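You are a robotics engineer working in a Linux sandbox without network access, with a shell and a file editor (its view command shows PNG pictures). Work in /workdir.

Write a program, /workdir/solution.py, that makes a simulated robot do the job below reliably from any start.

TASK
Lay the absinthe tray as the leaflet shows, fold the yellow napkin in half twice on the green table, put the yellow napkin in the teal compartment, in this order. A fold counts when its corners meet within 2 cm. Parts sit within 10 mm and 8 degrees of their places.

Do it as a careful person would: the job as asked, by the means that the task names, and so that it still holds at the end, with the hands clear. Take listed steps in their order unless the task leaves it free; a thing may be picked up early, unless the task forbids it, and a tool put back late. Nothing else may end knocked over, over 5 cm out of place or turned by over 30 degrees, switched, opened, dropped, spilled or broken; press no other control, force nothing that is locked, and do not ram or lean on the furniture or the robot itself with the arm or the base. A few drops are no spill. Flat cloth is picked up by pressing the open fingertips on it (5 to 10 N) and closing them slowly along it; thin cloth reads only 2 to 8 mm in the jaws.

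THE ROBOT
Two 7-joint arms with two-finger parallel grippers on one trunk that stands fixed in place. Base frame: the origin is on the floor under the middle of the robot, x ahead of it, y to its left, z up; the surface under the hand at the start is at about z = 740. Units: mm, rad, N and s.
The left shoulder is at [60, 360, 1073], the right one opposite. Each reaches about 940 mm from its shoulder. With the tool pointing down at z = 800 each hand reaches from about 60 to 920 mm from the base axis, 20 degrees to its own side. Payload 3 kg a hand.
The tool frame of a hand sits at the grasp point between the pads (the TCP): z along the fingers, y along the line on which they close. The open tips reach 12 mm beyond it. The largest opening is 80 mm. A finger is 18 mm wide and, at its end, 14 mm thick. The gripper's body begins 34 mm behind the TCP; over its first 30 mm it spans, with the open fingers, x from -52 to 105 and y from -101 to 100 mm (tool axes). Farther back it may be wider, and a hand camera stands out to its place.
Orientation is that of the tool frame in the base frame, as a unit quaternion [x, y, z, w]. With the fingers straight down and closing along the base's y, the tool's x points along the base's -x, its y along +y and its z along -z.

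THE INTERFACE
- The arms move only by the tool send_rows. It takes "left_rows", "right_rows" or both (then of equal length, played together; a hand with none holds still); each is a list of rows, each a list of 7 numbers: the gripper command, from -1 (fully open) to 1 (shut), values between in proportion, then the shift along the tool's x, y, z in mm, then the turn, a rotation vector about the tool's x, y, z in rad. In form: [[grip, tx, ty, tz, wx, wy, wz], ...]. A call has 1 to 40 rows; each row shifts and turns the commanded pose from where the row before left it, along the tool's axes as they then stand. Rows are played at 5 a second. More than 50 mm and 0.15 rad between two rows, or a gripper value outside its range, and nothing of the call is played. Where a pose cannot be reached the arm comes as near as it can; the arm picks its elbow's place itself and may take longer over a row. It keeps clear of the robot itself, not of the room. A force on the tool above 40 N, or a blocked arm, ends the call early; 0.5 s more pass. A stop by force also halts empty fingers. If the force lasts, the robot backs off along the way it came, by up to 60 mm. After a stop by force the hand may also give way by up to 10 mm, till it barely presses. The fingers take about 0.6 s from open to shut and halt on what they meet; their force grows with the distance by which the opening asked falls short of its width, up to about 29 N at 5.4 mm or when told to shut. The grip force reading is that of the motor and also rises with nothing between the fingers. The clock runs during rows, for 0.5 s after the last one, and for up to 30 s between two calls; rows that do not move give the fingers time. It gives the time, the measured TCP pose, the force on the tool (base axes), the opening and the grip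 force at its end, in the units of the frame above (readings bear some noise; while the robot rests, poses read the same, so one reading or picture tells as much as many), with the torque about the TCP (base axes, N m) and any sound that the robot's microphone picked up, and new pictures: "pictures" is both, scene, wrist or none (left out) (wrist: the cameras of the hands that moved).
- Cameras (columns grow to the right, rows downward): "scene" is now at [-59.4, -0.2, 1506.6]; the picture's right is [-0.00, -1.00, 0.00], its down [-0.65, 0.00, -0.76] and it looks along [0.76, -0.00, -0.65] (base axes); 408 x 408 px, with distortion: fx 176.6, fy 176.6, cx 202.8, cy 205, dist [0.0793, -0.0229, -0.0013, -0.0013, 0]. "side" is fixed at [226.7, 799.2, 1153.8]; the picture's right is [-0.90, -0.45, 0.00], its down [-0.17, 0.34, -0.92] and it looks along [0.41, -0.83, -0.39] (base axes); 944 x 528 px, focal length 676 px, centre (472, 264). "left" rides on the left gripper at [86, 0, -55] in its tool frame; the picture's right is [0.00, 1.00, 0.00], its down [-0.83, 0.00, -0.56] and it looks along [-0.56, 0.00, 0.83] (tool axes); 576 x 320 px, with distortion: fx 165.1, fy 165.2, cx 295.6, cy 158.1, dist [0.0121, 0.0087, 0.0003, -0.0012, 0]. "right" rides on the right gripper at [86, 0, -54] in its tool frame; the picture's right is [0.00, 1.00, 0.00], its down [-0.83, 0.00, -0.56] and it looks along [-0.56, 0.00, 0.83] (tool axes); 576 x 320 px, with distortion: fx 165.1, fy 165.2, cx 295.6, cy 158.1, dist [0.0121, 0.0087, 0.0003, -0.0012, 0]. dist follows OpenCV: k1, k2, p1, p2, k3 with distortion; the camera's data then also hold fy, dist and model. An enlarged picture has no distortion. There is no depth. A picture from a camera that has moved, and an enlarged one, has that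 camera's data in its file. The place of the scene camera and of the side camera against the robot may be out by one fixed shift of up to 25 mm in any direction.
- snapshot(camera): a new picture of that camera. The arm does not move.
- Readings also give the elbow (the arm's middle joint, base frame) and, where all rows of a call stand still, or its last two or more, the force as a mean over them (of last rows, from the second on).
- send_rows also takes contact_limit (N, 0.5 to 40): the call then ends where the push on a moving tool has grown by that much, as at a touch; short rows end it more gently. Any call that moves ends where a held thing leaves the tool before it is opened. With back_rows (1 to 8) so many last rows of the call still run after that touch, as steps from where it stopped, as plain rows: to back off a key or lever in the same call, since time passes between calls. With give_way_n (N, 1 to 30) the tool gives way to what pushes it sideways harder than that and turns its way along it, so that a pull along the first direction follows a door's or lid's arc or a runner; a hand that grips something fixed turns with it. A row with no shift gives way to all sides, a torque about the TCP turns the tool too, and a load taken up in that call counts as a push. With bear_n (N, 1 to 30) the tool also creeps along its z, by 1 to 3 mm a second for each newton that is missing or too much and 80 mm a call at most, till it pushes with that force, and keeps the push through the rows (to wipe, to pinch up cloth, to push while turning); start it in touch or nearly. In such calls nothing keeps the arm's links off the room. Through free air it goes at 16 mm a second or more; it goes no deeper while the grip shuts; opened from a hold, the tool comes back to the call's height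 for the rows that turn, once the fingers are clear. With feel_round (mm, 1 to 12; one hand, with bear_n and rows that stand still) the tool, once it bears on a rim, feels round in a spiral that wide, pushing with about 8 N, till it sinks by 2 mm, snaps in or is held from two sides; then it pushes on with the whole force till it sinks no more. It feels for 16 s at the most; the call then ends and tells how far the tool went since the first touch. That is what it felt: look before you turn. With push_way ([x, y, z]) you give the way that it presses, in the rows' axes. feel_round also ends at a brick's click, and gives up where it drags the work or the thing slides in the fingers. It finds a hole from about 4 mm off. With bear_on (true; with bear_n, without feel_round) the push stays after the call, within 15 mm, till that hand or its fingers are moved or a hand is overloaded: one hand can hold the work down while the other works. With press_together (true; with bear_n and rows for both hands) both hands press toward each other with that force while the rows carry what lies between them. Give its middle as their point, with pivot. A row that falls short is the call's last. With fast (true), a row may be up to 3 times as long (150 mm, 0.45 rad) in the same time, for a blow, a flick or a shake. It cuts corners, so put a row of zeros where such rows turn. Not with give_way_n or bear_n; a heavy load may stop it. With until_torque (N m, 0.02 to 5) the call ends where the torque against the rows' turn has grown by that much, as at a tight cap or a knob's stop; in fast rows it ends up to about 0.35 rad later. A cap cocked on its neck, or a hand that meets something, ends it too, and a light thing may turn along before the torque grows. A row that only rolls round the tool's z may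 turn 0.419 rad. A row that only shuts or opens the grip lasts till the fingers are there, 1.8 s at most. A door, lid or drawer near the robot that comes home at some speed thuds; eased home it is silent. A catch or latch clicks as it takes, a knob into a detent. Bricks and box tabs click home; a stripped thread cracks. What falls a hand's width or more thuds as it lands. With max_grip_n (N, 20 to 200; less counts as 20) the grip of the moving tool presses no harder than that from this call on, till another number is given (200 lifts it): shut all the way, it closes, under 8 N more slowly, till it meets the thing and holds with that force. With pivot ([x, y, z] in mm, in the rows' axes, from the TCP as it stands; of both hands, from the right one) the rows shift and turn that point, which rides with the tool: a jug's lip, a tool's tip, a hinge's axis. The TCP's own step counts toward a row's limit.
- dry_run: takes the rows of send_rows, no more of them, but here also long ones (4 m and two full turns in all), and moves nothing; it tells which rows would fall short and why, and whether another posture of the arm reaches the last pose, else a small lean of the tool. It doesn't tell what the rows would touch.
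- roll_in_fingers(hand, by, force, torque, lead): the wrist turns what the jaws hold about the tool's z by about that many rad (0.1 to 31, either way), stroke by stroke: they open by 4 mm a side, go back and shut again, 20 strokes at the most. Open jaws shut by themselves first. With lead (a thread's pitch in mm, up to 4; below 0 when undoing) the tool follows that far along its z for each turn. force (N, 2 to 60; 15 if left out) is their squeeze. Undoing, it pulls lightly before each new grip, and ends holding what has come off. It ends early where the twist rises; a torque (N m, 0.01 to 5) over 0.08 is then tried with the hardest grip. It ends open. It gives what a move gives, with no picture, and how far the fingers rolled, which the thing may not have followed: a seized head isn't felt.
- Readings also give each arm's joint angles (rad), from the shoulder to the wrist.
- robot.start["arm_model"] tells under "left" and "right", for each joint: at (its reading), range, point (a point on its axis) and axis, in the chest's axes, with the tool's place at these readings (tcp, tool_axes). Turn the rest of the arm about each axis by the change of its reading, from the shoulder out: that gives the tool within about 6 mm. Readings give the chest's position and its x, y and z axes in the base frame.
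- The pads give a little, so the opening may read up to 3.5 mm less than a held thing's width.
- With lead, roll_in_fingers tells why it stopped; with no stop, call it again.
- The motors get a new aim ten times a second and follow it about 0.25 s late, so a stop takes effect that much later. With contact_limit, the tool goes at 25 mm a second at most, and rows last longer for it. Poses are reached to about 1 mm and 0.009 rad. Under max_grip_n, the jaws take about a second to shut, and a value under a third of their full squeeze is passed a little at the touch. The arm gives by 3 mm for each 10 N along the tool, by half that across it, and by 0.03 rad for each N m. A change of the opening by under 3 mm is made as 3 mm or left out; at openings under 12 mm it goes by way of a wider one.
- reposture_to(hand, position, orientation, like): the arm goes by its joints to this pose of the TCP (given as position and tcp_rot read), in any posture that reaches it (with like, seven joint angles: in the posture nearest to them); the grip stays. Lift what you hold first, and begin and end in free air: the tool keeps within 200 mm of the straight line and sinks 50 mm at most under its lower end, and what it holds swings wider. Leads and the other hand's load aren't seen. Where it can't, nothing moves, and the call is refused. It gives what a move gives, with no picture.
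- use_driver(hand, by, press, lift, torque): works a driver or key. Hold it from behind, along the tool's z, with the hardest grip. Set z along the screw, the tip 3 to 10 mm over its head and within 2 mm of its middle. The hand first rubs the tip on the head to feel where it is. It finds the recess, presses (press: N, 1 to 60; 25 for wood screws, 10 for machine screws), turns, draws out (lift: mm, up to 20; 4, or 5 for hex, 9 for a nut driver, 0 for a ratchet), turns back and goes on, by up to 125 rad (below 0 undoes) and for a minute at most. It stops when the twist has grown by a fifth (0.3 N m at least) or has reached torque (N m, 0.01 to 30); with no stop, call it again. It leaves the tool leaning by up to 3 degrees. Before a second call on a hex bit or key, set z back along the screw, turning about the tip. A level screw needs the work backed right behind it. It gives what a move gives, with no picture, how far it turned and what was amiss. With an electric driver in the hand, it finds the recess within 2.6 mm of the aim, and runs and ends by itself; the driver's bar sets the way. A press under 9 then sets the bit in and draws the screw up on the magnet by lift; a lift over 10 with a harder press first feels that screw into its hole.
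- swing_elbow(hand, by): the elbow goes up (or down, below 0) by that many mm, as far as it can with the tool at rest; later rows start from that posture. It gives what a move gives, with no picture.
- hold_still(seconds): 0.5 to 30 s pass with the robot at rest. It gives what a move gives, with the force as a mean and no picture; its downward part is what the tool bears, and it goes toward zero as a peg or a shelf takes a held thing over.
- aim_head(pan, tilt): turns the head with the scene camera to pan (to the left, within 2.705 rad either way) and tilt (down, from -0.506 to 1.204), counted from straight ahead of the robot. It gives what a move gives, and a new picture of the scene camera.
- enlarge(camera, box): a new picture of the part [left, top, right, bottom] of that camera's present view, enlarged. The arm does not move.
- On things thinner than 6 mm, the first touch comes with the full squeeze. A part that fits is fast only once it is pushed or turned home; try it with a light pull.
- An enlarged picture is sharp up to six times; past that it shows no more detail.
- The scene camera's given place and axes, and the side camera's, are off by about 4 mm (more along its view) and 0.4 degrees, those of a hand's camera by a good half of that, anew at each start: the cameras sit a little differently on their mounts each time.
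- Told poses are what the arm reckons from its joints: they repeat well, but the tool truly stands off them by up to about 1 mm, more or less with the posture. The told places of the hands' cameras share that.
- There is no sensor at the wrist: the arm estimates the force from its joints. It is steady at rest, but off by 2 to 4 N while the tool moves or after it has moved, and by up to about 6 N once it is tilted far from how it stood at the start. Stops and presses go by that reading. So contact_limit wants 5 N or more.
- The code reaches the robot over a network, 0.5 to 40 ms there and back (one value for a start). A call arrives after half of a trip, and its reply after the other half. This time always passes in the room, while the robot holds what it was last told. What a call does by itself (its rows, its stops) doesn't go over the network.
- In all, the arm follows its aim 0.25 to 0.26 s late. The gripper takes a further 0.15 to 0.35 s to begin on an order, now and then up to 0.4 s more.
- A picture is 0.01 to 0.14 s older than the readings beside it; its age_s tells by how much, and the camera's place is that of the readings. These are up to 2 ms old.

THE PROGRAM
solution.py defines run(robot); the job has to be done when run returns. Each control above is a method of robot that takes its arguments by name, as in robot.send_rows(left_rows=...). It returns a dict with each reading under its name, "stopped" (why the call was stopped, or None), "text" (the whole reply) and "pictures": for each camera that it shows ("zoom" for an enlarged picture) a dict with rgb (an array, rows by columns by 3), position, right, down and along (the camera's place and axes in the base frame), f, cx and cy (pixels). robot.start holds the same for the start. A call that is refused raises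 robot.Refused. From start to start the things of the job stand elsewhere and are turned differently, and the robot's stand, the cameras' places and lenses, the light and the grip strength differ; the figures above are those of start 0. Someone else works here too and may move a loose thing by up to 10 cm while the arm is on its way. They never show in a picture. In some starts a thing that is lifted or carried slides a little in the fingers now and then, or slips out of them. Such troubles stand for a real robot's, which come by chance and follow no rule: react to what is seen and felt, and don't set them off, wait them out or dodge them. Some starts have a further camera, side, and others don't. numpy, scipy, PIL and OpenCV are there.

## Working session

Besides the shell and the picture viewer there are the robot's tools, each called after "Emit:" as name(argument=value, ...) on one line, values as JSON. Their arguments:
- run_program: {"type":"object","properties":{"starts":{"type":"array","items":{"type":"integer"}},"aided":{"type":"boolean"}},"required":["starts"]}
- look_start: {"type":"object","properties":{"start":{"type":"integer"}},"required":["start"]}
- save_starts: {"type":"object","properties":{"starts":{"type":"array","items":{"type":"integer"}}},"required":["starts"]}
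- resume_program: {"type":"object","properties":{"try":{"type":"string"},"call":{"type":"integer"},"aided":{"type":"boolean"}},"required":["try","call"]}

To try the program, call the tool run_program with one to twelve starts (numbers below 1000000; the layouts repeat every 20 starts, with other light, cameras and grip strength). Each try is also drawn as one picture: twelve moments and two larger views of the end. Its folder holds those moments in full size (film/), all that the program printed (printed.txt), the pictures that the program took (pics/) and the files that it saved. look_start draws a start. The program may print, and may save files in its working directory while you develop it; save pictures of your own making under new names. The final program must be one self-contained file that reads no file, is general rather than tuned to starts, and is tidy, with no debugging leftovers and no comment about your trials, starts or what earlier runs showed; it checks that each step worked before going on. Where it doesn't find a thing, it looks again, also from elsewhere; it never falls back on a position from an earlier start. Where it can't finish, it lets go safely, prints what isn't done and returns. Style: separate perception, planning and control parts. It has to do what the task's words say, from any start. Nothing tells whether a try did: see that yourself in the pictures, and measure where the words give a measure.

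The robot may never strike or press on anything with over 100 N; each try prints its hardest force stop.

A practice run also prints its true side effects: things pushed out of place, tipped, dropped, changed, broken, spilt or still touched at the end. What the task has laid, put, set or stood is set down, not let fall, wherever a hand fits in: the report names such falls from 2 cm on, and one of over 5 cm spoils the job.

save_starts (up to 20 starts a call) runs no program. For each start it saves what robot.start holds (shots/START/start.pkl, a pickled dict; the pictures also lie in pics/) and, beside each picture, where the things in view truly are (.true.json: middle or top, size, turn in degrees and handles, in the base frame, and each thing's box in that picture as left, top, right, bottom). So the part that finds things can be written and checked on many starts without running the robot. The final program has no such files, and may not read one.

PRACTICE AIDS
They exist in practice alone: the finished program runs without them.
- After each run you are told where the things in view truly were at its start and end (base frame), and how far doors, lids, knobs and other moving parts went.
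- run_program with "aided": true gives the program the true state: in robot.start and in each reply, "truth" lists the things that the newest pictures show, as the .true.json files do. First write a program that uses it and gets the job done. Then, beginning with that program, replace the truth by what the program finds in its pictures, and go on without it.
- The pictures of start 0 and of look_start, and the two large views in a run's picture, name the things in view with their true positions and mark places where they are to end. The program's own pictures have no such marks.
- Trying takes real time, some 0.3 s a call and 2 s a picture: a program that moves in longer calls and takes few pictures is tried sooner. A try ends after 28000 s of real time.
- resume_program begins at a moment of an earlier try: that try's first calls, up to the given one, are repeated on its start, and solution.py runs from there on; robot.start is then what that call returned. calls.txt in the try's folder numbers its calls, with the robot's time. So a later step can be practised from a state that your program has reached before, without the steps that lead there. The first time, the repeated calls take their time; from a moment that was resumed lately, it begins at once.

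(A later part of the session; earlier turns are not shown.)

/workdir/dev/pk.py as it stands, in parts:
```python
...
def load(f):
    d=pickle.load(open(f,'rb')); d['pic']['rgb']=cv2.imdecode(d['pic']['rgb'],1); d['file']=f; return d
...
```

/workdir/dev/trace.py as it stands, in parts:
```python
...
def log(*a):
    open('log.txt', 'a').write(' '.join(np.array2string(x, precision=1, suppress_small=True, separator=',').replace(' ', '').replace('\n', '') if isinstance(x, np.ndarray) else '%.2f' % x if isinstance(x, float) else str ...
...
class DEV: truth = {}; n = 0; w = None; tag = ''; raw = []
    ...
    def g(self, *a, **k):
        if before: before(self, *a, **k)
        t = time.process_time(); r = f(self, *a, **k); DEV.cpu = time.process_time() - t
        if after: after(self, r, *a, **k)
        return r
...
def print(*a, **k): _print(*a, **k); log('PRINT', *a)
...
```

Emit:
run_program(starts=[541,544,545,548,559,561,564,565,568,579,540,543], aided=true)

```text
start 541: the program ran to its end; ended at 244 s after 102 calls; force stops 0; side effects: none; picture: runs/071_start541/film.png
truly, at the start (base frame, mm): walnut serving tray middle [505.0, -369.0, 751.0], turned -168.0 degrees; corked water carafe middle [699.0, 450.0, 794.0], turned -124.0 degrees; green-rimmed saucer middle [469.0, 252.0, 749.0], turned -116.0 degrees; absinthe glass middle [608.0, 263.0, 803.0], turned -152.0 degrees; slotted spoon middle [464.0, 412.0, 760.0], turned 166.0 degrees; sugar cube middle [714.0, 240.0, 748.0], turned 143.0 degrees; yellow napkin middle [516.0, 4.0, 740.0], its own corners [[353.0, 154.0, 741.0], [366.0, -148.0, 741.0], [670.0, -141.0, 741.0], [656.0, 162.0, 741.0]], 100% lying open; green table top [670.0, 0.0, 740.0], turned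 -90.0 degrees; teal compartment top [491.0, -305.0, 746.0], turned -168.0 degrees; spoon rest middle [482.0, 408.0, 749.0], turned -104.0 degrees; leaflet middle [811.0, -128.0, 873.0], turned -93.0 degrees
truly, at the end (base frame, mm): walnut serving tray middle [505.0, -369.0, 751.0], turned -168.0 degrees; corked water carafe middle [699.0, 450.0, 794.0], turned -124.0 degrees; green-rimmed saucer middle [469.0, 252.0, 749.0], turned -116.0 degrees; absinthe glass middle [608.0, 263.0, 803.0], turned -152.0 degrees; slotted spoon middle [464.0, 412.0, 760.0], turned 166.0 degrees; sugar cube middle [714.0, 240.0, 748.0], turned 143.0 degrees; yellow napkin middle [531.0, -322.0, 759.0], its own corners [[607.0, -299.0, 741.0], [409.0, -250.0, 760.0], [425.0, -262.0, 763.0], [632.0, -345.0, 779.0]], 38% lying open; green table top [670.0, 0.0, 740.0], turned -90.0 degrees; teal compartment top [491.0, -305.0, 746.0], turned -168.0 degrees; leaflet middle [811.0, -128.0, 873.0], turned -93.0 degrees; spoon rest middle [482.0, 408.0, 749.0], turned -104.0 degrees
Not done: putting the napkin in the teal compartment (the napkin is not seen lying within the compartment)

start 544: the program ran to its end; ended at 287 s after 127 calls; force stops 0; side effects: none; picture: runs/071_start544/film.png
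truly, at the start (base frame, mm): walnut serving tray middle [656.0, -367.0, 751.0], turned -104.0 degrees; corked water carafe middle [804.0, 340.0, 794.0], turned -155.0 degrees; green-rimmed saucer middle [481.0, 226.0, 749.0], turned 16.0 degrees; absinthe glass middle [694.0, 286.0, 803.0], turned -21.0 degrees; slotted spoon middle [551.0, 387.0, 760.0], turned 178.0 degrees; sugar cube middle [593.0, 308.0, 748.0], turned 170.0 degrees; yellow napkin middle [616.0, 4.0, 740.0], its own corners [[453.0, 154.0, 741.0], [466.0, -148.0, 741.0], [770.0, -141.0, 741.0], [756.0, 162.0, 741.0]], 100% lying open; green table top [770.0, 0.0, 740.0], turned -90.0 degrees; teal compartment top [591.0, -351.0, 746.0], turned -104.0 degrees; spoon rest middle [570.0, 386.0, 749.0], turned -92.0 degrees; leaflet middle [883.0, 65.0, 873.0], turned -88.0 degrees
truly, at the end (base frame, mm): walnut serving tray middle [656.0, -367.0, 751.0], turned -104.0 degrees; corked water carafe middle [804.0, 340.0, 794.0], turned -155.0 degrees; green-rimmed saucer middle [481.0, 226.0, 749.0], turned 16.0 degrees; absinthe glass middle [694.0, 286.0, 803.0], turned -21.0 degrees; slotted spoon middle [551.0, 387.0, 760.0], turned 178.0 degrees; sugar cube middle [593.0, 308.0, 748.0], turned 170.0 degrees; yellow napkin middle [603.0, -375.0, 758.0], its own corners [[623.0, -349.0, 747.0], [539.0, -264.0, 754.0], [538.0, -271.0, 751.0], [614.0, -373.0, 748.0]], 30% lying open; green table top [770.0, 0.0, 740.0], turned -90.0 degrees; teal compartment top [591.0, -351.0, 746.0], turned -104.0 degrees; spoon rest middle [570.0, 386.0, 749.0], turned -92.0 degrees
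Not done: putting the napkin in the teal compartment (the napkin is not seen lying within the compartment)

start 545: the program ran to its end; ended at 232 s after 99 calls; force stops 0; side effects: none; picture: runs/071_start545/film.png
truly, at the start (base frame, mm): walnut serving tray middle [605.0, -377.0, 751.0], turned -17.0 degrees; corked water carafe middle [696.0, 284.0, 794.0], turned -79.0 degrees; green-rimmed saucer middle [504.0, 263.0, 749.0], turned -80.0 degrees; absinthe glass middle [518.0, 469.0, 803.0], turned -133.0 degrees; slotted spoon middle [601.0, 375.0, 760.0], turned 180.0 degrees; sugar cube middle [718.0, 182.0, 748.0], turned 168.0 degrees; yellow napkin middle [650.0, 3.0, 740.0], its own corners [[483.0, 149.0, 741.0], [504.0, -153.0, 741.0], [808.0, -137.0, 741.0], [786.0, 165.0, 741.0]], 100% lying open; green table top [770.0, 0.0, 740.0], turned -90.0 degrees; teal compartment top [586.0, -440.0, 746.0], turned -17.0 degrees; spoon rest middle [620.0, 375.0, 749.0], turned -90.0 degrees
truly, at the end (base frame, mm): walnut serving tray middle [605.0, -377.0, 751.0], turned -17.0 degrees; corked water carafe middle [696.0, 284.0, 794.0], turned -79.0 degrees; green-rimmed saucer middle [504.0, 263.0, 749.0], turned -80.0 degrees; absinthe glass middle [518.0, 469.0, 803.0], turned -133.0 degrees; slotted spoon middle [601.0, 375.0, 760.0], turned 180.0 degrees; sugar cube middle [718.0, 182.0, 748.0], turned 168.0 degrees; yellow napkin middle [590.0, -445.0, 752.0], its own corners [[546.0, -371.0, 747.0], [540.0, -359.0, 747.0], [541.0, -361.0, 747.0], [542.0, -386.0, 748.0]], 26% lying open; green table top [770.0, 0.0, 740.0], turned -90.0 degrees; teal compartment top [586.0, -440.0, 746.0], turned -17.0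 degrees; spoon rest middle [620.0, 375.0, 749.0], turned -90.0 degrees

start 548: the program ran to its end; ended at 220 s after 96 calls; force stops 0; side effects: none; picture: runs/071_start548/film.png
truly, at the start (base frame, mm): walnut serving tray middle [672.0, -430.0, 751.0], turned -85.0 degrees; corked water carafe middle [768.0, 220.0, 794.0], turned 40.0 degrees; green-rimmed saucer middle [542.0, 170.0, 749.0], turned -91.0 degrees; absinthe glass middle [613.0, 420.0, 803.0], turned -74.0 degrees; slotted spoon middle [651.0, 325.0, 760.0], turned 180.0 degrees; sugar cube middle [566.0, 251.0, 748.0], turned 2.0 degrees; yellow napkin middle [650.0, -15.0, 740.0], its own corners [[490.0, 137.0, 741.0], [499.0, -164.0, 741.0], [802.0, -160.0, 741.0], [790.0, 142.0, 741.0]], 100% lying open; green table top [820.0, -50.0, 740.0], turned -90.0 degrees; teal compartment top [606.0, -435.0, 746.0], turned -85.0 degrees; spoon rest middle [670.0, 325.0, 749.0], turned -90.0 degrees
truly, at the end (base frame, mm): walnut serving tray middle [672.0, -430.0, 751.0], turned -85.0 degrees; corked water carafe middle [768.0, 220.0, 794.0], turned 40.0 degrees; green-rimmed saucer middle [542.0, 170.0, 749.0], turned -91.0 degrees; absinthe glass middle [613.0, 420.0, 803.0], turned -74.0 degrees; slotted spoon middle [651.0, 325.0, 760.0], turned 180.0 degrees; sugar cube middle [566.0, 251.0, 748.0], turned 2.0 degrees; yellow napkin middle [607.0, -440.0, 752.0], its own corners [[550.0, -375.0, 747.0], [535.0, -375.0, 747.0], [539.0, -372.0, 747.0], [544.0, -400.0, 747.0]], 26% lying open; green table top [820.0, -50.0, 740.0], turned -90.0 degrees; teal compartment top [606.0, -435.0, 746.0], turned -85.0 degrees

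start 559: the program ran to its end; ended at 199 s after 89 calls; force stops 0; side effects: none; picture: runs/071_start559/film.png
truly, at the start (base frame, mm): walnut serving tray middle [637.0, -381.0, 751.0], turned -22.0 degrees; corked water carafe middle [810.0, 212.0, 794.0], turned 175.0 degrees; green-rimmed saucer middle [526.0, 243.0, 749.0], turned -25.0 degrees; absinthe glass middle [634.0, 485.0, 803.0], turned 75.0 degrees; slotted spoon middle [543.0, 376.0, 760.0], turned 177.0 degrees; sugar cube middle [776.0, 412.0, 748.0], turned 60.0 degrees; yellow napkin middle [616.0, 4.0, 740.0], its own corners [[453.0, 154.0, 741.0], [466.0, -148.0, 741.0], [770.0, -141.0, 741.0], [756.0, 162.0, 741.0]], 100% lying open; green table top [770.0, 0.0, 740.0], turned -90.0 degrees; teal compartment top [612.0, -442.0, 746.0], turned -22.0 degrees; spoon rest middle [562.0, 375.0, 749.0], turned -93.0 degrees
truly, at the end (base frame, mm): walnut serving tray middle [637.0, -381.0, 751.0], turned -22.0 degrees; corked water carafe middle [810.0, 212.0, 794.0], turned 175.0 degrees; green-rimmed saucer middle [526.0, 243.0, 749.0], turned -25.0 degrees; absinthe glass middle [634.0, 485.0, 803.0], turned 75.0 degrees; slotted spoon middle [543.0, 376.0, 760.0], turned 177.0 degrees; sugar cube middle [776.0, 412.0, 748.0], turned 60.0 degrees; yellow napkin middle [622.0, -441.0, 749.0], its own corners [[588.0, -359.0, 747.0], [575.0, -358.0, 747.0], [577.0, -363.0, 748.0], [578.0, -363.0, 747.0]], 27% lying open; green table top [770.0, 0.0, 740.0], turned -90.0 degrees; teal compartment top [612.0, -442.0, 746.0], turned -22.0 degrees; spoon rest middle [562.0, 375.0, 749.0], turned -93.0 degrees

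start 561: the program ran to its end; ended at 203 s after 89 calls; force stops 0; side effects: none; picture: runs/071_start561/film.png
truly, at the start (base frame, mm): walnut serving tray middle [505.0, -369.0, 751.0], turned -168.0 degrees; corked water carafe middle [699.0, 450.0, 794.0], turned -124.0 degrees; green-rimmed saucer middle [469.0, 252.0, 749.0], turned -116.0 degrees; absinthe glass middle [608.0, 263.0, 803.0], turned -152.0 degrees; slotted spoon middle [464.0, 412.0, 760.0], turned 166.0 degrees; sugar cube middle [714.0, 240.0, 748.0], turned 143.0 degrees; yellow napkin middle [516.0, 4.0, 740.0], its own corners [[353.0, 154.0, 741.0], [366.0, -148.0, 741.0], [670.0, -141.0, 741.0], [656.0, 162.0, 741.0]], 100% lying open; green table top [670.0, 0.0, 740.0], turned -90.0 degrees; teal compartment top [491.0, -305.0, 746.0], turned -168.0 degrees; spoon rest middle [482.0, 408.0, 749.0], turned -104.0 degrees; leaflet middle [811.0, -128.0, 873.0], turned -93.0 degrees
truly, at the end (base frame, mm): walnut serving tray middle [505.0, -369.0, 751.0], turned -168.0 degrees; corked water carafe middle [699.0, 450.0, 794.0], turned -124.0 degrees; green-rimmed saucer middle [469.0, 252.0, 749.0], turned -116.0 degrees; absinthe glass middle [608.0, 263.0, 803.0], turned -152.0 degrees; slotted spoon middle [464.0, 412.0, 760.0], turned 166.0 degrees; sugar cube middle [714.0, 240.0, 748.0], turned 143.0 degrees; yellow napkin middle [486.0, -320.0, 749.0], its own corners [[428.0, -249.0, 747.0], [422.0, -255.0, 750.0], [422.0, -258.0, 749.0], [421.0, -263.0, 748.0]], 27% lying open; green table top [670.0, 0.0, 740.0], turned -90.0 degrees; teal compartment top [491.0, -305.0, 746.0], turned -168.0 degrees; leaflet middle [811.0, -128.0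, 873.0], turned -93.0 degrees; spoon rest middle [482.0, 408.0, 749.0], turned -104.0 degrees

start 564: the program ran to its end; ended at 202 s after 89 calls; force stops 0; side effects: none; picture: runs/071_start564/film.png
truly, at the start (base frame, mm): walnut serving tray middle [656.0, -367.0, 751.0], turned -104.0 degrees; corked water carafe middle [804.0, 340.0, 794.0], turned -155.0 degrees; green-rimmed saucer middle [481.0, 226.0, 749.0], turned 16.0 degrees; absinthe glass middle [694.0, 286.0, 803.0], turned -21.0 degrees; slotted spoon middle [551.0, 387.0, 760.0], turned 178.0 degrees; sugar cube middle [593.0, 308.0, 748.0], turned 170.0 degrees; yellow napkin middle [616.0, 4.0, 740.0], its own corners [[453.0, 154.0, 741.0], [466.0, -148.0, 741.0], [770.0, -141.0, 741.0], [756.0, 162.0, 741.0]], 100% lying open; green table top [770.0, 0.0, 740.0], turned -90.0 degrees; teal compartment top [591.0, -351.0, 746.0], turned -104.0 degrees; spoon rest middle [570.0, 386.0, 749.0], turned -92.0 degrees
truly, at the end (base frame, mm): walnut serving tray middle [656.0, -367.0, 751.0], turned -104.0 degrees; corked water carafe middle [804.0, 340.0, 794.0], turned -155.0 degrees; green-rimmed saucer middle [481.0, 226.0, 749.0], turned 16.0 degrees; absinthe glass middle [694.0, 286.0, 803.0], turned -21.0 degrees; slotted spoon middle [551.0, 387.0, 760.0], turned 178.0 degrees; sugar cube middle [593.0, 308.0, 748.0], turned 170.0 degrees; yellow napkin middle [606.0, -340.0, 749.0], its own corners [[557.0, -272.0, 747.0], [541.0, -264.0, 748.0], [543.0, -267.0, 747.0], [552.0, -275.0, 747.0]], 27% lying open; green table top [770.0, 0.0, 740.0], turned -90.0 degrees; teal compartment top [591.0, -351.0, 746.0], turned -104.0 degrees;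 spoon rest middle [570.0, 386.0, 749.0], turned -92.0 degrees

start 565: the program ran to its end; ended at 211 s after 89 calls; force stops 0; side effects: none; picture: runs/071_start565/film.png
truly, at the start (base frame, mm): walnut serving tray middle [605.0, -377.0, 751.0], turned -17.0 degrees; corked water carafe middle [696.0, 284.0, 794.0], turned -79.0 degrees; green-rimmed saucer middle [504.0, 263.0, 749.0], turned -80.0 degrees; absinthe glass middle [517.0, 469.0, 803.0], turned -133.0 degrees; slotted spoon middle [601.0, 375.0, 760.0], turned 180.0 degrees; sugar cube middle [718.0, 183.0, 748.0], turned 168.0 degrees; yellow napkin middle [650.0, 3.0, 740.0], its own corners [[483.0, 149.0, 741.0], [504.0, -153.0, 741.0], [808.0, -137.0, 741.0], [786.0, 165.0, 741.0]], 100% lying open; green table top [770.0, 0.0, 740.0], turned -90.0 degrees; teal compartment top [586.0, -440.0, 746.0], turned -17.0 degrees; spoon rest middle [620.0, 375.0, 749.0], turned -90.0 degrees; leaflet middle [938.0, -10.0, 873.0], turned -84.0 degrees
truly, at the end (base frame, mm): walnut serving tray middle [605.0, -377.0, 751.0], turned -17.0 degrees; corked water carafe middle [696.0, 284.0, 794.0], turned -79.0 degrees; green-rimmed saucer middle [504.0, 263.0, 749.0], turned -80.0 degrees; absinthe glass middle [517.0, 469.0, 803.0], turned -133.0 degrees; slotted spoon middle [601.0, 375.0, 760.0], turned 180.0 degrees; sugar cube middle [718.0, 183.0, 748.0], turned 168.0 degrees; yellow napkin middle [571.0, -442.0, 749.0], its own corners [[552.0, -348.0, 747.0], [541.0, -355.0, 749.0], [542.0, -356.0, 748.0], [543.0, -355.0, 747.0]], 28% lying open; green table top [770.0, 0.0, 740.0], turned -90.0 degrees; teal compartment top [586.0, -440.0, 746.0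], turned -17.0 degrees; spoon rest middle [620.0, 375.0, 749.0], turned -90.0 degrees

start 568: the program ran to its end; ended at 199 s after 87 calls; force stops 0; side effects: none; picture: runs/071_start568/film.png
truly, at the start (base frame, mm): walnut serving tray middle [672.0, -430.0, 751.0], turned -85.0 degrees; corked water carafe middle [768.0, 220.0, 794.0], turned 40.0 degrees; green-rimmed saucer middle [542.0, 170.0, 749.0], turned -91.0 degrees; absinthe glass middle [613.0, 420.0, 803.0], turned -74.0 degrees; slotted spoon middle [651.0, 325.0, 760.0], turned 180.0 degrees; sugar cube middle [566.0, 251.0, 748.0], turned 2.0 degrees; yellow napkin middle [650.0, -15.0, 740.0], its own corners [[490.0, 137.0, 741.0], [499.0, -164.0, 741.0], [802.0, -160.0, 741.0], [790.0, 142.0, 741.0]], 100% lying open; green table top [820.0, -50.0, 740.0], turned -90.0 degrees; teal compartment top [606.0, -435.0, 746.0], turned -85.0 degrees; spoon rest middle [670.0, 325.0, 749.0], turned -90.0 degrees
truly, at the end (base frame, mm): walnut serving tray middle [672.0, -430.0, 751.0], turned -85.0 degrees; corked water carafe middle [768.0, 220.0, 794.0], turned 40.0 degrees; green-rimmed saucer middle [542.0, 170.0, 749.0], turned -91.0 degrees; absinthe glass middle [613.0, 420.0, 803.0], turned -74.0 degrees; slotted spoon middle [651.0, 325.0, 760.0], turned 180.0 degrees; sugar cube middle [566.0, 251.0, 748.0], turned 2.0 degrees; yellow napkin middle [607.0, -427.0, 750.0], its own corners [[538.0, -375.0, 747.0], [529.0, -372.0, 750.0], [524.0, -378.0, 748.0], [532.0, -386.0, 747.0]], 27% lying open; green table top [820.0, -50.0, 740.0], turned -90.0 degrees; teal compartment top [606.0, -435.0, 746.0], turned -85.0 degrees

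start 579: the program ran to its end; ended at 449 s after 167 calls; force stops 1, the hardest at 40 N; side effects: none; picture: runs/071_start579/film.png
truly, at the start (base frame, mm): walnut serving tray middle [637.0, -381.0, 751.0], turned -22.0 degrees; corked water carafe middle [810.0, 212.0, 794.0], turned 175.0 degrees; green-rimmed saucer middle [526.0, 243.0, 749.0], turned -25.0 degrees; absinthe glass middle [634.0, 485.0, 803.0], turned 75.0 degrees; slotted spoon middle [543.0, 376.0, 760.0], turned 177.0 degrees; sugar cube middle [776.0, 412.0, 748.0], turned 60.0 degrees; yellow napkin middle [616.0, 4.0, 740.0], its own corners [[453.0, 154.0, 741.0], [466.0, -148.0, 741.0], [770.0, -141.0, 741.0], [756.0, 162.0, 741.0]], 100% lying open; green table top [770.0, 0.0, 740.0], turned -90.0 degrees; teal compartment top [612.0, -442.0, 746.0], turned -22.0 degrees; spoon rest middle [562.0, 375.0, 749.0], turned -93.0 degrees
truly, at the end (base frame, mm): walnut serving tray middle [637.0, -381.0, 751.0], turned -22.0 degrees; corked water carafe middle [810.0, 212.0, 794.0], turned 175.0 degrees; green-rimmed saucer middle [526.0, 243.0, 749.0], turned -25.0 degrees; absinthe glass middle [634.0, 485.0, 803.0], turned 75.0 degrees; slotted spoon middle [543.0, 376.0, 760.0], turned 177.0 degrees; sugar cube middle [776.0, 412.0, 748.0], turned 60.0 degrees; yellow napkin middle [435.0, 29.0, 740.0], its own corners [[401.0, -26.0, 705.0], [370.0, -18.0, 695.0], [377.0, -18.0, 686.0], [391.0, -40.0, 707.0]], 24% lying open; green table top [770.0, 0.0, 740.0], turned -90.0 degrees; teal compartment top [612.0, -442.0, 746.0], turned -22.0 degrees; spoon rest middle [562.0, 375.0, 749.0], turned -93.0 degrees
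Not done: putting the napkin in the teal compartment (the napkin does not lie folded twice)

start 540: the program ran to its end; ended at 231 s after 102 calls; force stops 0; side effects: none; picture: runs/071_start540/film.png
truly, at the start (base frame, mm): walnut serving tray middle [602.0, -323.0, 751.0], turned -109.0 degrees; corked water carafe middle [806.0, 349.0, 794.0], turned 2.0 degrees; green-rimmed saucer middle [556.0, 222.0, 749.0], turned -172.0 degrees; absinthe glass middle [692.0, 263.0, 803.0], turned -173.0 degrees; slotted spoon middle [488.0, 363.0, 760.0], turned -179.0 degrees; sugar cube middle [726.0, 91.0, 748.0], turned 171.0 degrees; yellow napkin middle [566.0, 4.0, 740.0], its own corners [[403.0, 154.0, 741.0], [416.0, -148.0, 741.0], [720.0, -141.0, 741.0], [706.0, 162.0, 741.0]], 100% lying open; green table top [720.0, 0.0, 740.0], turned -90.0 degrees; teal compartment top [539.0, -302.0, 746.0], turned -109.0 degrees; spoon rest middle [507.0, 363.0, 749.0], turned -89.0 degrees
truly, at the end (base frame, mm): walnut serving tray middle [602.0, -323.0, 751.0], turned -109.0 degrees; corked water carafe middle [806.0, 349.0, 794.0], turned 2.0 degrees; green-rimmed saucer middle [556.0, 224.0, 749.0], turned -172.0 degrees; absinthe glass middle [735.0, 258.0, 775.0], turned -155.0 degrees; slotted spoon middle [488.0, 363.0, 760.0], turned -179.0 degrees; sugar cube middle [726.0, 91.0, 748.0], turned 171.0 degrees; yellow napkin middle [541.0, -311.0, 750.0], its own corners [[497.0, -236.0, 747.0], [497.0, -225.0, 750.0], [497.0, -226.0, 748.0], [492.0, -253.0, 750.0]], 28% lying open; green table top [720.0, 0.0, 740.0], turned -90.0 degrees; teal compartment top [539.0, -302.0, 746.0], turned -109.0 degrees; spoon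 rest middle [507.0, 363.0, 749.0], turned -89.0 degrees

start 543: the program ran to its end; ended at 241 s after 102 calls; force stops 0; side effects: none; picture: runs/071_start543/film.png
truly, at the start (base frame, mm): walnut serving tray middle [639.0, -368.0, 751.0], turned 100.0 degrees; corked water carafe middle [754.0, 332.0, 794.0], turned 29.0 degrees; green-rimmed saucer middle [451.0, 242.0, 749.0], turned -73.0 degrees; absinthe glass middle [671.0, 218.0, 803.0], turned 71.0 degrees; slotted spoon middle [580.0, 422.0, 760.0], turned -176.0 degrees; sugar cube middle [426.0, 374.0, 748.0], turned -91.0 degrees; yellow napkin middle [566.0, 4.0, 740.0], its own corners [[403.0, 154.0, 741.0], [416.0, -148.0, 741.0], [720.0, -140.0, 741.0], [706.0, 162.0, 741.0]], 100% lying open; green table top [720.0, 0.0, 740.0], turned -90.0 degrees; teal compartment top [703.0, -356.0, 746.0], turned 100.0 degrees; spoon rest middle [599.0, 424.0, 749.0], turned -86.0 degrees; leaflet middle [897.0, 9.0, 873.0], turned -84.0 degrees
truly, at the end (base frame, mm): walnut serving tray middle [639.0, -368.0, 751.0], turned 100.0 degrees; corked water carafe middle [754.0, 332.0, 794.0], turned 29.0 degrees; green-rimmed saucer middle [451.0, 242.0, 749.0], turned -73.0 degrees; absinthe glass middle [711.0, 212.0, 775.0], turned 28.0 degrees; slotted spoon middle [580.0, 422.0, 760.0], turned -176.0 degrees; sugar cube middle [426.0, 374.0, 748.0], turned -91.0 degrees; yellow napkin middle [391.0, 23.0, 742.0], its own corners [[342.0, 24.0, 696.0], [326.0, 24.0, 679.0], [329.0, 27.0, 687.0], [342.0, 8.0, 707.0]], 27% lying open; green table top [720.0, 0.0, 740.0], turned -90.0 degrees; teal compartment top [703.0, -356.0, 746.0], turned 100.0 degrees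; spoon rest middle [599.0, 424.0, 749.0], turned -86.0 degrees; leaflet middle [897.0, 9.0, 873.0], turned -84.0 degrees
Not done: putting the napkin in the teal compartment (the napkin does not lie folded twice)
```

```bash
cd /workdir; cat > dev/zs.sh <<'E'
cd /workdir; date; for r in runs/$1*; do echo "${r##*start} $(grep -hE 'VARIANT' $r/log.txt | sed 's/ #.*//; s/VARIANT //') $(grep -hE "NAP (${2:-pinch|tent|folded|clamp|end})|Error|PRINT" $r/log.txt | sed 's/ #.*//; s/NAP //; s/ True centre.*//; s/ F \[.*//; s/span.*//' | tr '\n' '|' | cut -c1-${3:-420})"; done | sort -k2,2V
E
bash dev/zs.sh 071 'strip|pinch|tent|folded|clamp|end' 480
```

```text
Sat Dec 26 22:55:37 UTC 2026
559 3/16 pinch 2.10 2.20|strip -43.36 [[-2,154],[4,146],[-1,-153],[-3,-150]]|pinch 3.60 3.40|tent [[4,68,-146],[4,63,-145],[-9,53,-144],[-12,59,-143]] |folded S 11.7 [[5,5],[-1,-3],[0,-5],[-4,2]]|clamp True 3.10 lean 16|end S 13.0 [[8,4],[-1,-3],[-2,-3],[-5,1]]|
548 3/19 pinch 2.20 2.30|strip -44.73 [[-3,151],[7,146],[0,-154],[-1,-152]]|pinch 4.10 2.00|tent [[2,70,-144],[2,65,-145],[-12,71,-146],[-16,62,-141]] |folded S 29.7 [[7,2],[1,-19],[-3,10],[-5,6]]|clamp True 5.20 lean 19|end S 28.4 [[8,5],[1,-20],[-3,9],[-7,6]]|
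545 3/22 pinch 2.20 2.20|strip -43.16 [[0,152],[6,144],[0,-153],[-1,-151]]|pinch 4.40 1.80|tent [[6,76,-142],[6,69,-143],[-8,69,-145],[-12,67,-139]] |folded S 26.1 [[4,-2],[2,-16],[-2,10],[-3,9]]|clamp True 6.20 lean 22|end S 27.1 [[4,-1],[3,-16],[-3,8],[-4,9]]|
565 3/32 pinch 2.20 2.20|strip -43.07 [[1,153],[8,147],[2,-154],[-1,-150]]|pinch 3.60 3.20|tent [[4,67,-146],[3,62,-146],[-5,54,-145],[-12,58,-143]] |folded S 12.2 [[5,6],[2,-3],[-3,-4],[-5,1]]|clamp True 3.60 lean 32|end S 13.2 [[4,8],[-1,-2],[-1,-3],[-2,-3]]|
540 6/16 pinch 2.30 2.30|strip -43.10 [[3,143],[11,127],[0,-159],[-3,-156]]|pinch 4.70 13.50|tent [[5,55,-144],[-4,44,-142],[-8,64,-146],[-21,58,-136]] |folded S 30.5 [[7,-4],[2,-18],[-4,11],[-4,11]]|clamp False 80.10 lean -0|folded S 31.8 [[7,-5],[1,-19],[-4,12],[-4,12]]|clamp True 4.70 lean 16|end S 28.4 [[1,-1],[1,-18],[-1,9],[-1,10]]|
561 6/19 pinch 2.20 2.20|strip -43.14 [[-1,152],[7,146],[1,-155],[-1,-151]]|pinch 3.70 4.40|tent [[2,70,-147],[2,61,-145],[-11,58,-145],[-16,63,-142]] |folded S 13.9 [[5,6],[-1,-6],[-1,-2],[-4,2]]|clamp True 3.30 lean 19|end S 15.7 [[5,7],[-2,-7],[-1,-2],[-1,1]]|
564 6/22 pinch 2.20 2.00|strip -43.13 [[1,151],[6,143],[1,-156],[-1,-151]]|pinch 2.50 2.50|tent [[7,71,-145],[6,71,-145],[-7,62,-143],[-9,61,-144]] |folded S 15.3 [[7,-1],[5,-5],[-5,2],[-7,4]]|clamp True 3.50 lean 22|end S 17.9 [[9,-2],[4,-5],[-5,2],[-8,5]]|
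568 6/32 pinch 2.10 2.10|strip -43.90 [[0,152],[7,145],[2,-155],[-1,-151]]|pinch 2.30 4.20|tent [[3,74,-143],[3,70,-146],[-5,63,-145],[-32,73,-125]] |folded S 20.6 [[10,-2],[1,-10],[-8,2],[-3,10]]|clamp True 3.40 lean 32|end S 14.6 [[8,1],[-1,-8],[-7,1],[-1,6]]|
544 9/16 pinch 2.00 2.00|strip -43.34 [[1,152],[9,146],[2,-155],[-1,-151]]|pinch 2.00 2.70|tent [[32,57,-131],[10,62,-135],[-19,91,-139],[-16,97,-125]] |folded S 60.4 [[28,-15],[12,-27],[-21,21],[-18,21]]|clamp False 79.90 lean 0|folded S 62.1 [[29,-14],[13,-26],[-23,20],[-20,20]]|clamp False 79.60 lean 8|folded S 63.6 [[29,-15],[13,-28],[-19,21],[-23,22]]|clamp False 79.60 lean 8|folded S 68.3 [[30,-18],[15,-31],[-22,25],[-23,24]]|clamp True 5.10 lean 16|end S 132.4 [[55,-15],[56,-40
541 9/19 pinch 2.30 2.00|strip -43.40 [[-1,153],[5,147],[0,-154],[-2,-150]]|pinch 3.80 3.20|tent [[33,62,-132],[23,50,-140],[-18,90,-144],[-25,93,-134]] |folded S 49.2 [[21,-1],[6,-29],[-16,15],[-11,16]]|clamp False 80.00 lean 9|folded S 46.9 [[19,1],[5,-29],[-14,13],[-11,15]]|clamp True 2.60 lean 19|end S 243.1 [[85,27],[127,-5],[-96,-13],[-116,-9]] False centre [-35.2,25.4,13.] t 244.30|PRINT Not done: putting the napkin in the teal compartment (the napkin is not seen lying within t
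543 9/22 pinch 2.20 2.20|strip -42.87 [[-1,152],[6,145],[1,-156],[-1,-151]]|pinch 2.40 2.40|tent [[14,55,-143],[16,42,-140],[-24,68,-139],[-25,64,-137]] |folded S 48.1 [[10,-10],[7,-27],[-8,18],[-9,19]]|clamp False 79.90 lean 11|folded S 40.6 [[7,-6],[4,-22],[-5,13],[-7,16]]|clamp False 79.40 lean 11|PRINT Not done: putting the napkin in the teal compartment (the napkin does not lie folded twice)|
579 9/32 pinch 2.20 2.20|strip -42.73 [[-1,153],[5,146],[1,-155],[-3,-150]]|pinch 4.10 0.00|strip -53.64 [[0,137],[8,130],[-2,-135],[-1,-123]]|pinch 0.00 2.20|strip -51.84 [[0,152],[7,151],[-2,-149],[-6,-130]]|pinch 3.30 2.60|tent [[8,70,-145],[-5,63,-145],[-11,89,-118],[-23,92,-111]] |folded S 39.9 [[2,-11],[-12,-19],[2,14],[8,16]]|clamp False 79.90 lean 15|PRINT Not done: putting the napkin in the teal compartment (the napkin does not lie folded twice)|
```

```bash
cd /workdir; ls *.md *.txt dev/*.md 2>/dev/null; for i in $(seq 1 38); do echo "--- e$i $(wc -l < dev/e$i.py) $(stat -c %y dev/e$i.py | cut -c12-16) $(grep -hE '^\s*(#|""")' dev/e$i.py | head -3 | cut -c1-200) $(grep -hoE '^def [a-z_0-9]+' dev/e$i.py | sed 's/def //' | xargs)"; done; ls runs | cut -d_ -f1 | uniq -c | xargs
```

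```text
--- e1 26 11:15     # leaflet
    # top views run
--- e2 32 11:17  run
--- e3 22 11:19     # (opening, inward x, inward y, yaw offset, force) run
--- e4 25 11:26  run
--- e5 32 11:30     # phi: closing direction, turned from the fold direction toward the inside
    # where the held material point lies, from the corner run
--- e6 21 11:35  run
--- e7 17 11:39  run
--- e8 14 11:43  run
--- e9 26 11:53  fold2 run
--- e10 7 11:55  run
--- e11 30 11:57  fold2 run
--- e12 8 12:04  run
--- e13 8 12:10  run
--- e14 23 12:14  run
--- e15 21 12:21  run
--- e16 14 12:27  run
--- e17 17 12:37  run
--- e18 28 12:45  run
--- e19 24 12:55  run
--- e20 18 13:00  run
--- e21 12 13:17  run
--- e22 7 13:21  run
--- e23 8 13:30  run
--- e24 8 13:41  run
--- e25 13 13:51  run
--- e26 5 14:25  run
--- e27 7 14:31  run
--- e28 7 14:45  run
--- e29 5 14:54  run
--- e30 12 15:07  run
--- e31 5 15:20  run
--- e32 14 15:26  run
--- e33 10 15:34  run
--- e34 12 15:46  run
--- e35 11 16:09  run
--- e36 23 16:17  run
--- e37 12 16:20  run
--- e38 14 16:35  run
1 002 1 003 1 004 1 005 2 006 3 007 6 008 4 009 4 010 1 011 1 012 1 013 4 014 1 015 1 016 8 017 4 018 4 019 4 020 4 021 12 022 6 023 2 024 12 025 1 026 1 027 1 028 12 029 12 030 12 031 6 032 1 033 1 034 1 035 1 036 1 037 1 038 1 039 1 040 1 041 1 042 1 043 1 044 12 045 1 046 1 047 1 048 12 049 12 050 6 051 4 052 1 053 9 054 12 055 1 056 6 057 1 058 12 059 4 060 12 061 12 062 6 063 12 064 6 065 12 066 1 067 12 068 12 069 2 070 12 071
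```

```bash
cd /workdir; python3 - <<'E'
import pickle,glob,numpy as np
for r in ('071_start540','071_start543'):
    last=None
    for f in sorted(glob.glob('runs/%s/v/*.pkl'%r)):
        d=pickle.load(open(f,'rb')); g=d['truth'].get('glass'); s='glass' in d['seen']
        print(r,f.split('/')[-1],s,None if g is None else g.round(0)[:3], d['scene'].get('glass',np.zeros(4)).round(0)[:2]) if s else None
E
grep -vE " rec " runs/071_start543/log.txt | cut -c1-250 | head -30
```

```text
071_start540 000_survey.pkl True [692. 263. 740.] [0. 0.]
071_start540 001_survey.pkl True [692. 263. 740.] [0. 0.]
071_start540 002_survey.pkl True [692. 263. 740.] [0. 0.]
071_start540 003_survey.pkl True [692. 263. 740.] [0. 0.]
071_start540 004_survey.pkl True [692. 263. 740.] [0. 0.]
071_start540 005_survey.pkl True [692. 263. 740.] [0. 0.]
071_start540 006_survey.pkl True [692. 263. 740.] [0. 0.]
071_start540 007_survey.pkl True [692. 263. 740.] [0. 0.]
071_start540 008_flat.pkl True [692. 263. 740.] [694. 265.]
071_start540 009_side.pkl True [692. 263. 740.] [694. 265.]
071_start540 010_side.pkl True [692. 263. 740.] [694. 265.]
071_start540 011_strip.pkl True [735. 258. 720.] [694. 265.]
071_start540 012_tent.pkl True [735. 258. 720.] [694. 265.]
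071_start540 013_tips.pkl True [735. 258. 720.] [694. 265.]
071_start540 014_folded.pkl True [735. 258. 720.] [694. 265.]
071_start540 015_tips.pkl True [735. 258. 720.] [694. 265.]
071_start540 016_tips.pkl True [735. 258. 720.] [694. 265.]
071_start540 017_over.pkl True [735. 258. 720.] [694. 265.]
071_start540 018_folded.pkl True [735. 258. 720.] [694. 265.]
071_start540 019_tips.pkl True [735. 258. 720.] [694. 265.]
071_start540 020_tips.pkl True [735. 258. 720.] [694. 265.]
071_start540 021_tips.pkl True [735. 258. 720.] [694. 265.]
071_start540 022_over.pkl True [735. 258. 720.] [694. 265.]
071_start540 023_hang.pkl True [735. 258. 720.] [694. 265.]
071_start540 024_hang.pkl True [735. 258. 720.] [694. 265.]
071_start540 025_end.pkl True [735. 258. 720.] [694. 265.]
071_start543 000_survey.pkl True [671. 218. 740.] [0. 0.]
071_start543 001_survey.pkl True [671. 218. 740.] [0. 0.]
071_start543 002_survey.pkl True [671. 218. 740.] [0. 0.]
071_start543 003_survey.pkl True [671. 218. 740.] [0. 0.]
071_start543 004_survey.pkl True [671. 218. 740.] [0. 0.]
071_start543 005_survey.pkl True [671. 218. 740.] [0. 0.]
071_start543 006_survey.pkl True [671. 218. 740.] [0. 0.]
071_start543 007_survey.pkl True [671. 218. 740.] [0. 0.]
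071_start543 008_flat.pkl True [671. 218. 740.] [671. 219.]
071_start543 009_side.pkl True [671. 218. 740.] [671. 219.]
071_start543 010_side.pkl True [671. 218. 740.] [671. 219.]
071_start543 011_strip.pkl True [711. 212. 725.] [671. 219.]
071_start543 012_tent.pkl True [711. 212. 725.] [671. 219.]
071_start543 013_tips.pkl True [711. 212. 725.] [671. 219.]
071_start543 014_folded.pkl True [711. 212. 725.] [671. 219.]
071_start543 015_tips.pkl True [711. 212. 725.] [671. 219.]
071_start543 016_tips.pkl True [711. 212. 725.] [671. 219.]
071_start543 017_tips.pkl True [711. 212. 725.] [671. 219.]
071_start543 018_over.pkl True [711. 212. 725.] [671. 219.]
071_start543 019_folded.pkl True [711. 212. 725.] [671. 219.]
071_start543 020_over.pkl True [711. 212. 725.] [671. 219.]
071_start543 021_folded.pkl True [711. 212. 725.] [671. 219.]
VARIANT 9/22 #0
NAP sides err [[1.2,-0.2],[2.4,1.3],[-0.5,0.8],[-0.3,-1.2]] #19
LANE F 366.90 [570.9,-20.] cpu 0.2 #19
NAP pinch 2.20 2.20 #25
NAP strip -42.87 [[-1,152],[6,145],[1,-156],[-1,-151]] #34
NAP press left 7 #39
  STOP left stopped in row 14 (left hand): the held thing left the tool; the comma [0.1,-0.2,0.] [484.8,62.7,755.6,-0.7,0.3,0.] [0.5,0.6,0.1,2.4,0.1,-0.1,-0.3] [] #42
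NAP took left 2.40 #43
NAP press right 3 #45
NAP press right 5 #50
NAP press right 7 #55
NAP took right 2.40 #58
NAP pinch 2.40 2.40 #60
  STOP left stopped in row 10 (left hand): the force on the tool changed by as muc [5.,-4.2,0.] [467.8,52.9,931.1,-0.7,0.3,0.] [0.6,0.,0.1,2.5,0.1,0.3,-0.2] [] #62
  STOP right stopped in row 10 (left hand): the force on the tool changed by as muc [-4.6,4.8,-1.4] [554.3,-32.5,928.5,2.4,0.3,-0.] [0.5,0.3,0.,2.,0.3,0.9,-2.1] [] #62
NAP tent [[14,55,-143],[16,42,-140],[-24,68,-139],[-25,64,-137]] span 121.6 2.40 2.40 #63
LANE F 366.90 [564.9,60.] cpu 0.3 #63
NAP tips S 47.5 [[9,-10],[7,-27],[-8,19],[-8,18]] seen 0.0 n 2 x-F 59 #66
NAP folded S 48.1 [[10,-10],[7,-27],[-8,18],[-9,19]] #75
NAP tips S 48.1 [[10,-10],[7,-27],[-8,18],[-9,19]] seen 0.2 n 2 x-F 56 #79
NAP tips S 47.9 [[9,-10],[7,-27],[-8,18],[-9,18]] seen 0.2 n 2 x-F -20 #81
NAP tips S 46.9 [[10,-9],[7,-26],[-8,18],[-8,18]] seen 0.8 n 2 x-F -39 #83
NAP over S 47.7 [[10,-10],[7,-27],[-8,18],[-8,18]] hang 37 Ferr -0.09 #86
NAP clamp False 79.90 lean 11 F [-0.6,0.6,0.8] #91
NAP folded S 40.6 [[7,-6],[4,-22],[-5,13],[-7,16]] #93
NAP over S 40.6 [[7,-6],[4,-22],[-5,13],[-7,16]] hang 49 Ferr -0.11 #95
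NAP clamp False 79.40 lean 11 F [-1.4,0.1,0.2] #100
PRINT Not done: putting the napkin in the teal compartment (the napkin does not lie folded twice) #102
```

```bash
cd /workdir; cat dev/e11.py | cut -c1-220; echo ------; cat dev/e14.py | cut -c1-220; echo -----; cat dev/e18.py | cut -c1-200
```

```text
def fold2(d,near=8,far=18,F=10,w=60,po=15,pc=10,lay=1,look=True,hang=147):
    H=('left','right')
    C=d.nap('f1'); NL,NR,FR,FL=C
    c=unit(NL+FL-NR-FR); c[2]=0; l=np.cross(up,c); M=C.mean(0); M[2]=741   # l: open edge -> crease
    ho,hc=('right','left') if l[1]>0 else ('left','right')
    yo=math.atan2(l[1],l[0]); yc=math.atan2(-l[1],-l[0])
    d.g['left']=d.g['right']=grip_for(w)
    d.go(ho,M+up*130+l*30,tool(yo))
    O=outline(d.zoom(ho,M+l*70,260))-M; s=O[abs(O@c)<35]@l
    a,b=np.median(s[s<70]),np.median(s[s>70]); print('edges %.1f %.1f'%(a,b))
    Ro=tool(yo,math.radians(po)); Rc=tool(yc,math.radians(pc))
    co=M+l*(a+near); cc=M+l*(min(b,a+155)-far)
    d.both({ho:[(co+up*80-l*30,Ro),(co+up*60,Ro)],hc:[(cc+up*150+l*100,Rc),(cc+up*60,Rc)]})
    d.both({ho:[(co+up*18,Ro)],hc:[(cc+up*18,Rc)]},step=25)
    d.still(H,6,bear_n=F); d.state(ho); d.state(hc)
    if look: d.zoom(ho,co,55)
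    n=int(w/4); d.grips(H,0,n,bear_n=F); d.still(H,4); d.state(ho,'shut'); d.state(hc,'shut')
    if look: d.zoom(ho,co,55); d.zoom(hc,cc,55)
    m=sum(d.pose(h)[0] for h in H)/2; u=-c*lay
    pair_move(d,H,[(m+up*hang-u*80,0)],step=15); d.state(ho,'up'); d.state(hc,'up')
    if look:
        for h in(ho,hc): d.zoom(h,d.pose(h)[0]-up*60,200)
    pair_move(d,H,[(m+up*97-u*10,0),(m+up*8+u*110,0)],step=15)
    d.grips(H,30,2)
    pair_move(d,H,[(m+up*60+u*110,0)])
    d.both({'left':[([500,330,1000],tool(0))],'right':[([500,-330,1000],tool(0))]})
    d.zoom('scene',m+u*35-up*12,260); C=d.nap('f2'); print('SPREAD',spread(C))
def run(robot):
    d=Dev(robot); d.zoom('scene',[650,0,740],380)
    fold2(d,**[dict(near=8,F=8),dict(near=22,F=14),dict(near=12,F=14)][variant('e11')])
------
def run(robot):
    d=Dev(robot); d.zoom('scene',[650,0,740],380); H=('left','right')
    P=[dict(F=12),dict(F=12,near=22),dict(F=14,far=36),dict(F=14,near=22,far=22)]
    p=P[variant('e14')]; print(p)
    front=d.T('table')['top'][0]-350
    fold1r(d,[front+185,0],math.radians(-45))
    d.both({'left':[([500,330,1000],tool(0))],'right':[([500,-330,1000],tool(0))]})
    ho,hc,c,l=grab2(d,**p)
    m=sum(d.pose(h)[0] for h in H)/2
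    pair_move(d,H,[(m+up*25,0)],step=12,quiet=True)
    pair_move(d,H,[(m+up*175,0)],step=15); d.still(H,4); report(d,'hang %.1f %.1f'%(d.last[ho+'_opening'],d.last[hc+'_opening']),c,l,True)
    d.both({ho:[(d.pose(ho)[0]-l*4,None)],hc:[(d.pose(hc)[0]+l*4,None)]},step=2);d.still(H,4); report(d,'taut %.1f %.1f'%(d.last[ho+'_opening'],d.last[hc+'_opening']),c,l,True)
    for h in(ho,hc): d.zoom(h,d.pose(h)[0]-up*60,200)
    for sgn,a,b in[(1,80,100),(-1,80,100),(1,110,130)]:
        u=-c*sgn
        pair_move(d,H,[(m+up*175-u*a,0)],step=25); d.still(H,3)
        pair_move(d,H,[(m+up*145-u*a,0),(m+up*100-u*(a-70 if a<100 else a-120),0),(m+up*8+u*b,0)],step=15)
        report(d,'lay %d %d'%(sgn,a+b),c,l)
        if a<100: pair_move(d,H,[(m+up*175-u*20,0)],step=20)
    d.grips(H,30,2)
    pair_move(d,H,[(m+up*60+u*b,0)])
    d.both({'left':[([500,330,1000],tool(0))],'right':[([500,-330,1000],tool(0))]})
    report(d,'free',c,l); d.zoom('scene',m+u*55-up*12,260)
-----
def run(robot):
    d=Dev(robot); d.zoom('scene',[650,0,740],380); H=('left','right')
    v=variant('e18'); P=[dict(atO=3,shift=3),dict(atO=3,shift=0),dict(atO=3,shift=3,oc=-4),dict(atO=3,shift=0,oc=-4)][v%4]
    front=d.T('table')['top'][0]-350
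    fold1r(d,[front+165,0],math.radians(-45),away=True); home(d)
    log(d,'f1',V(math.pi/4),V(-math.pi/4),P=P)
    ho,hc,c,l=grab3(d,**P)
    m=sum(d.pose(h)[0] for h in H)/2; z=m[2]
    pair_move(d,H,[(m+up*25,0)],step=12,quiet=True)
    pair_move(d,H,[(m+up*175,0)],step=15)
    dl=d.pose(hc)[0]-d.pose(ho)[0]; a=-math.pi/2-math.atan2(dl[1],dl[0])
    Q=lambda x,h:np.array([front+x,0,z+h])
    pair_move(d,H,[(Q(60,175),a)],step=15,turn=0.08); c,l=V(0),V(-math.pi/2)
    d.both({ho:[(d.pose(ho)[0]-l*3,None)],hc:[(d.pose(hc)[0]+l*3,None)]},step=2)
    for k,style in enumerate([['edge','table','edge','table'],['table','edge','back','edge']][v//4%2]):
        if style=='edge':
            pair_move(d,H,[(Q(-40,175),0),(Q(-40,20),0)],step=20); d.still(H,3); log(d,'hang',c,l)
            pair_move(d,H,[(Q(10,20),0),(Q(170,20),0),(Q(200,8),0)],step=12)
        elif style=='table':
            pair_move(d,H,[(Q(20,175),0)],step=20); d.still(H,3); log(d,'hang',c,l)
            pair_move(d,H,[(Q(20,150),0),(Q(115,100),0),(Q(240,8),0)],step=15)
        else:
            pair_move(d,H,[(Q(270,175),0)],step=20); d.still(H,3); log(d,'hang',c,l)
            pair_move(d,H,[(Q(270,150),0),(Q(175,100),0),(Q(50,8),0)],step=15)
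        log(d,style,c,l)
        if k<3: pair_move(d,H,[(Q(130,175),0)],step=20)
    m=sum(d.pose(h)[0] for h in H)/2
    d.grips(H,30,2); pair_move(d,H,[(m+up*60,0)]); home(d); log(d,'free',c,l); d.zoom('scene',m-c*75-up*12,230); finish(d)
```

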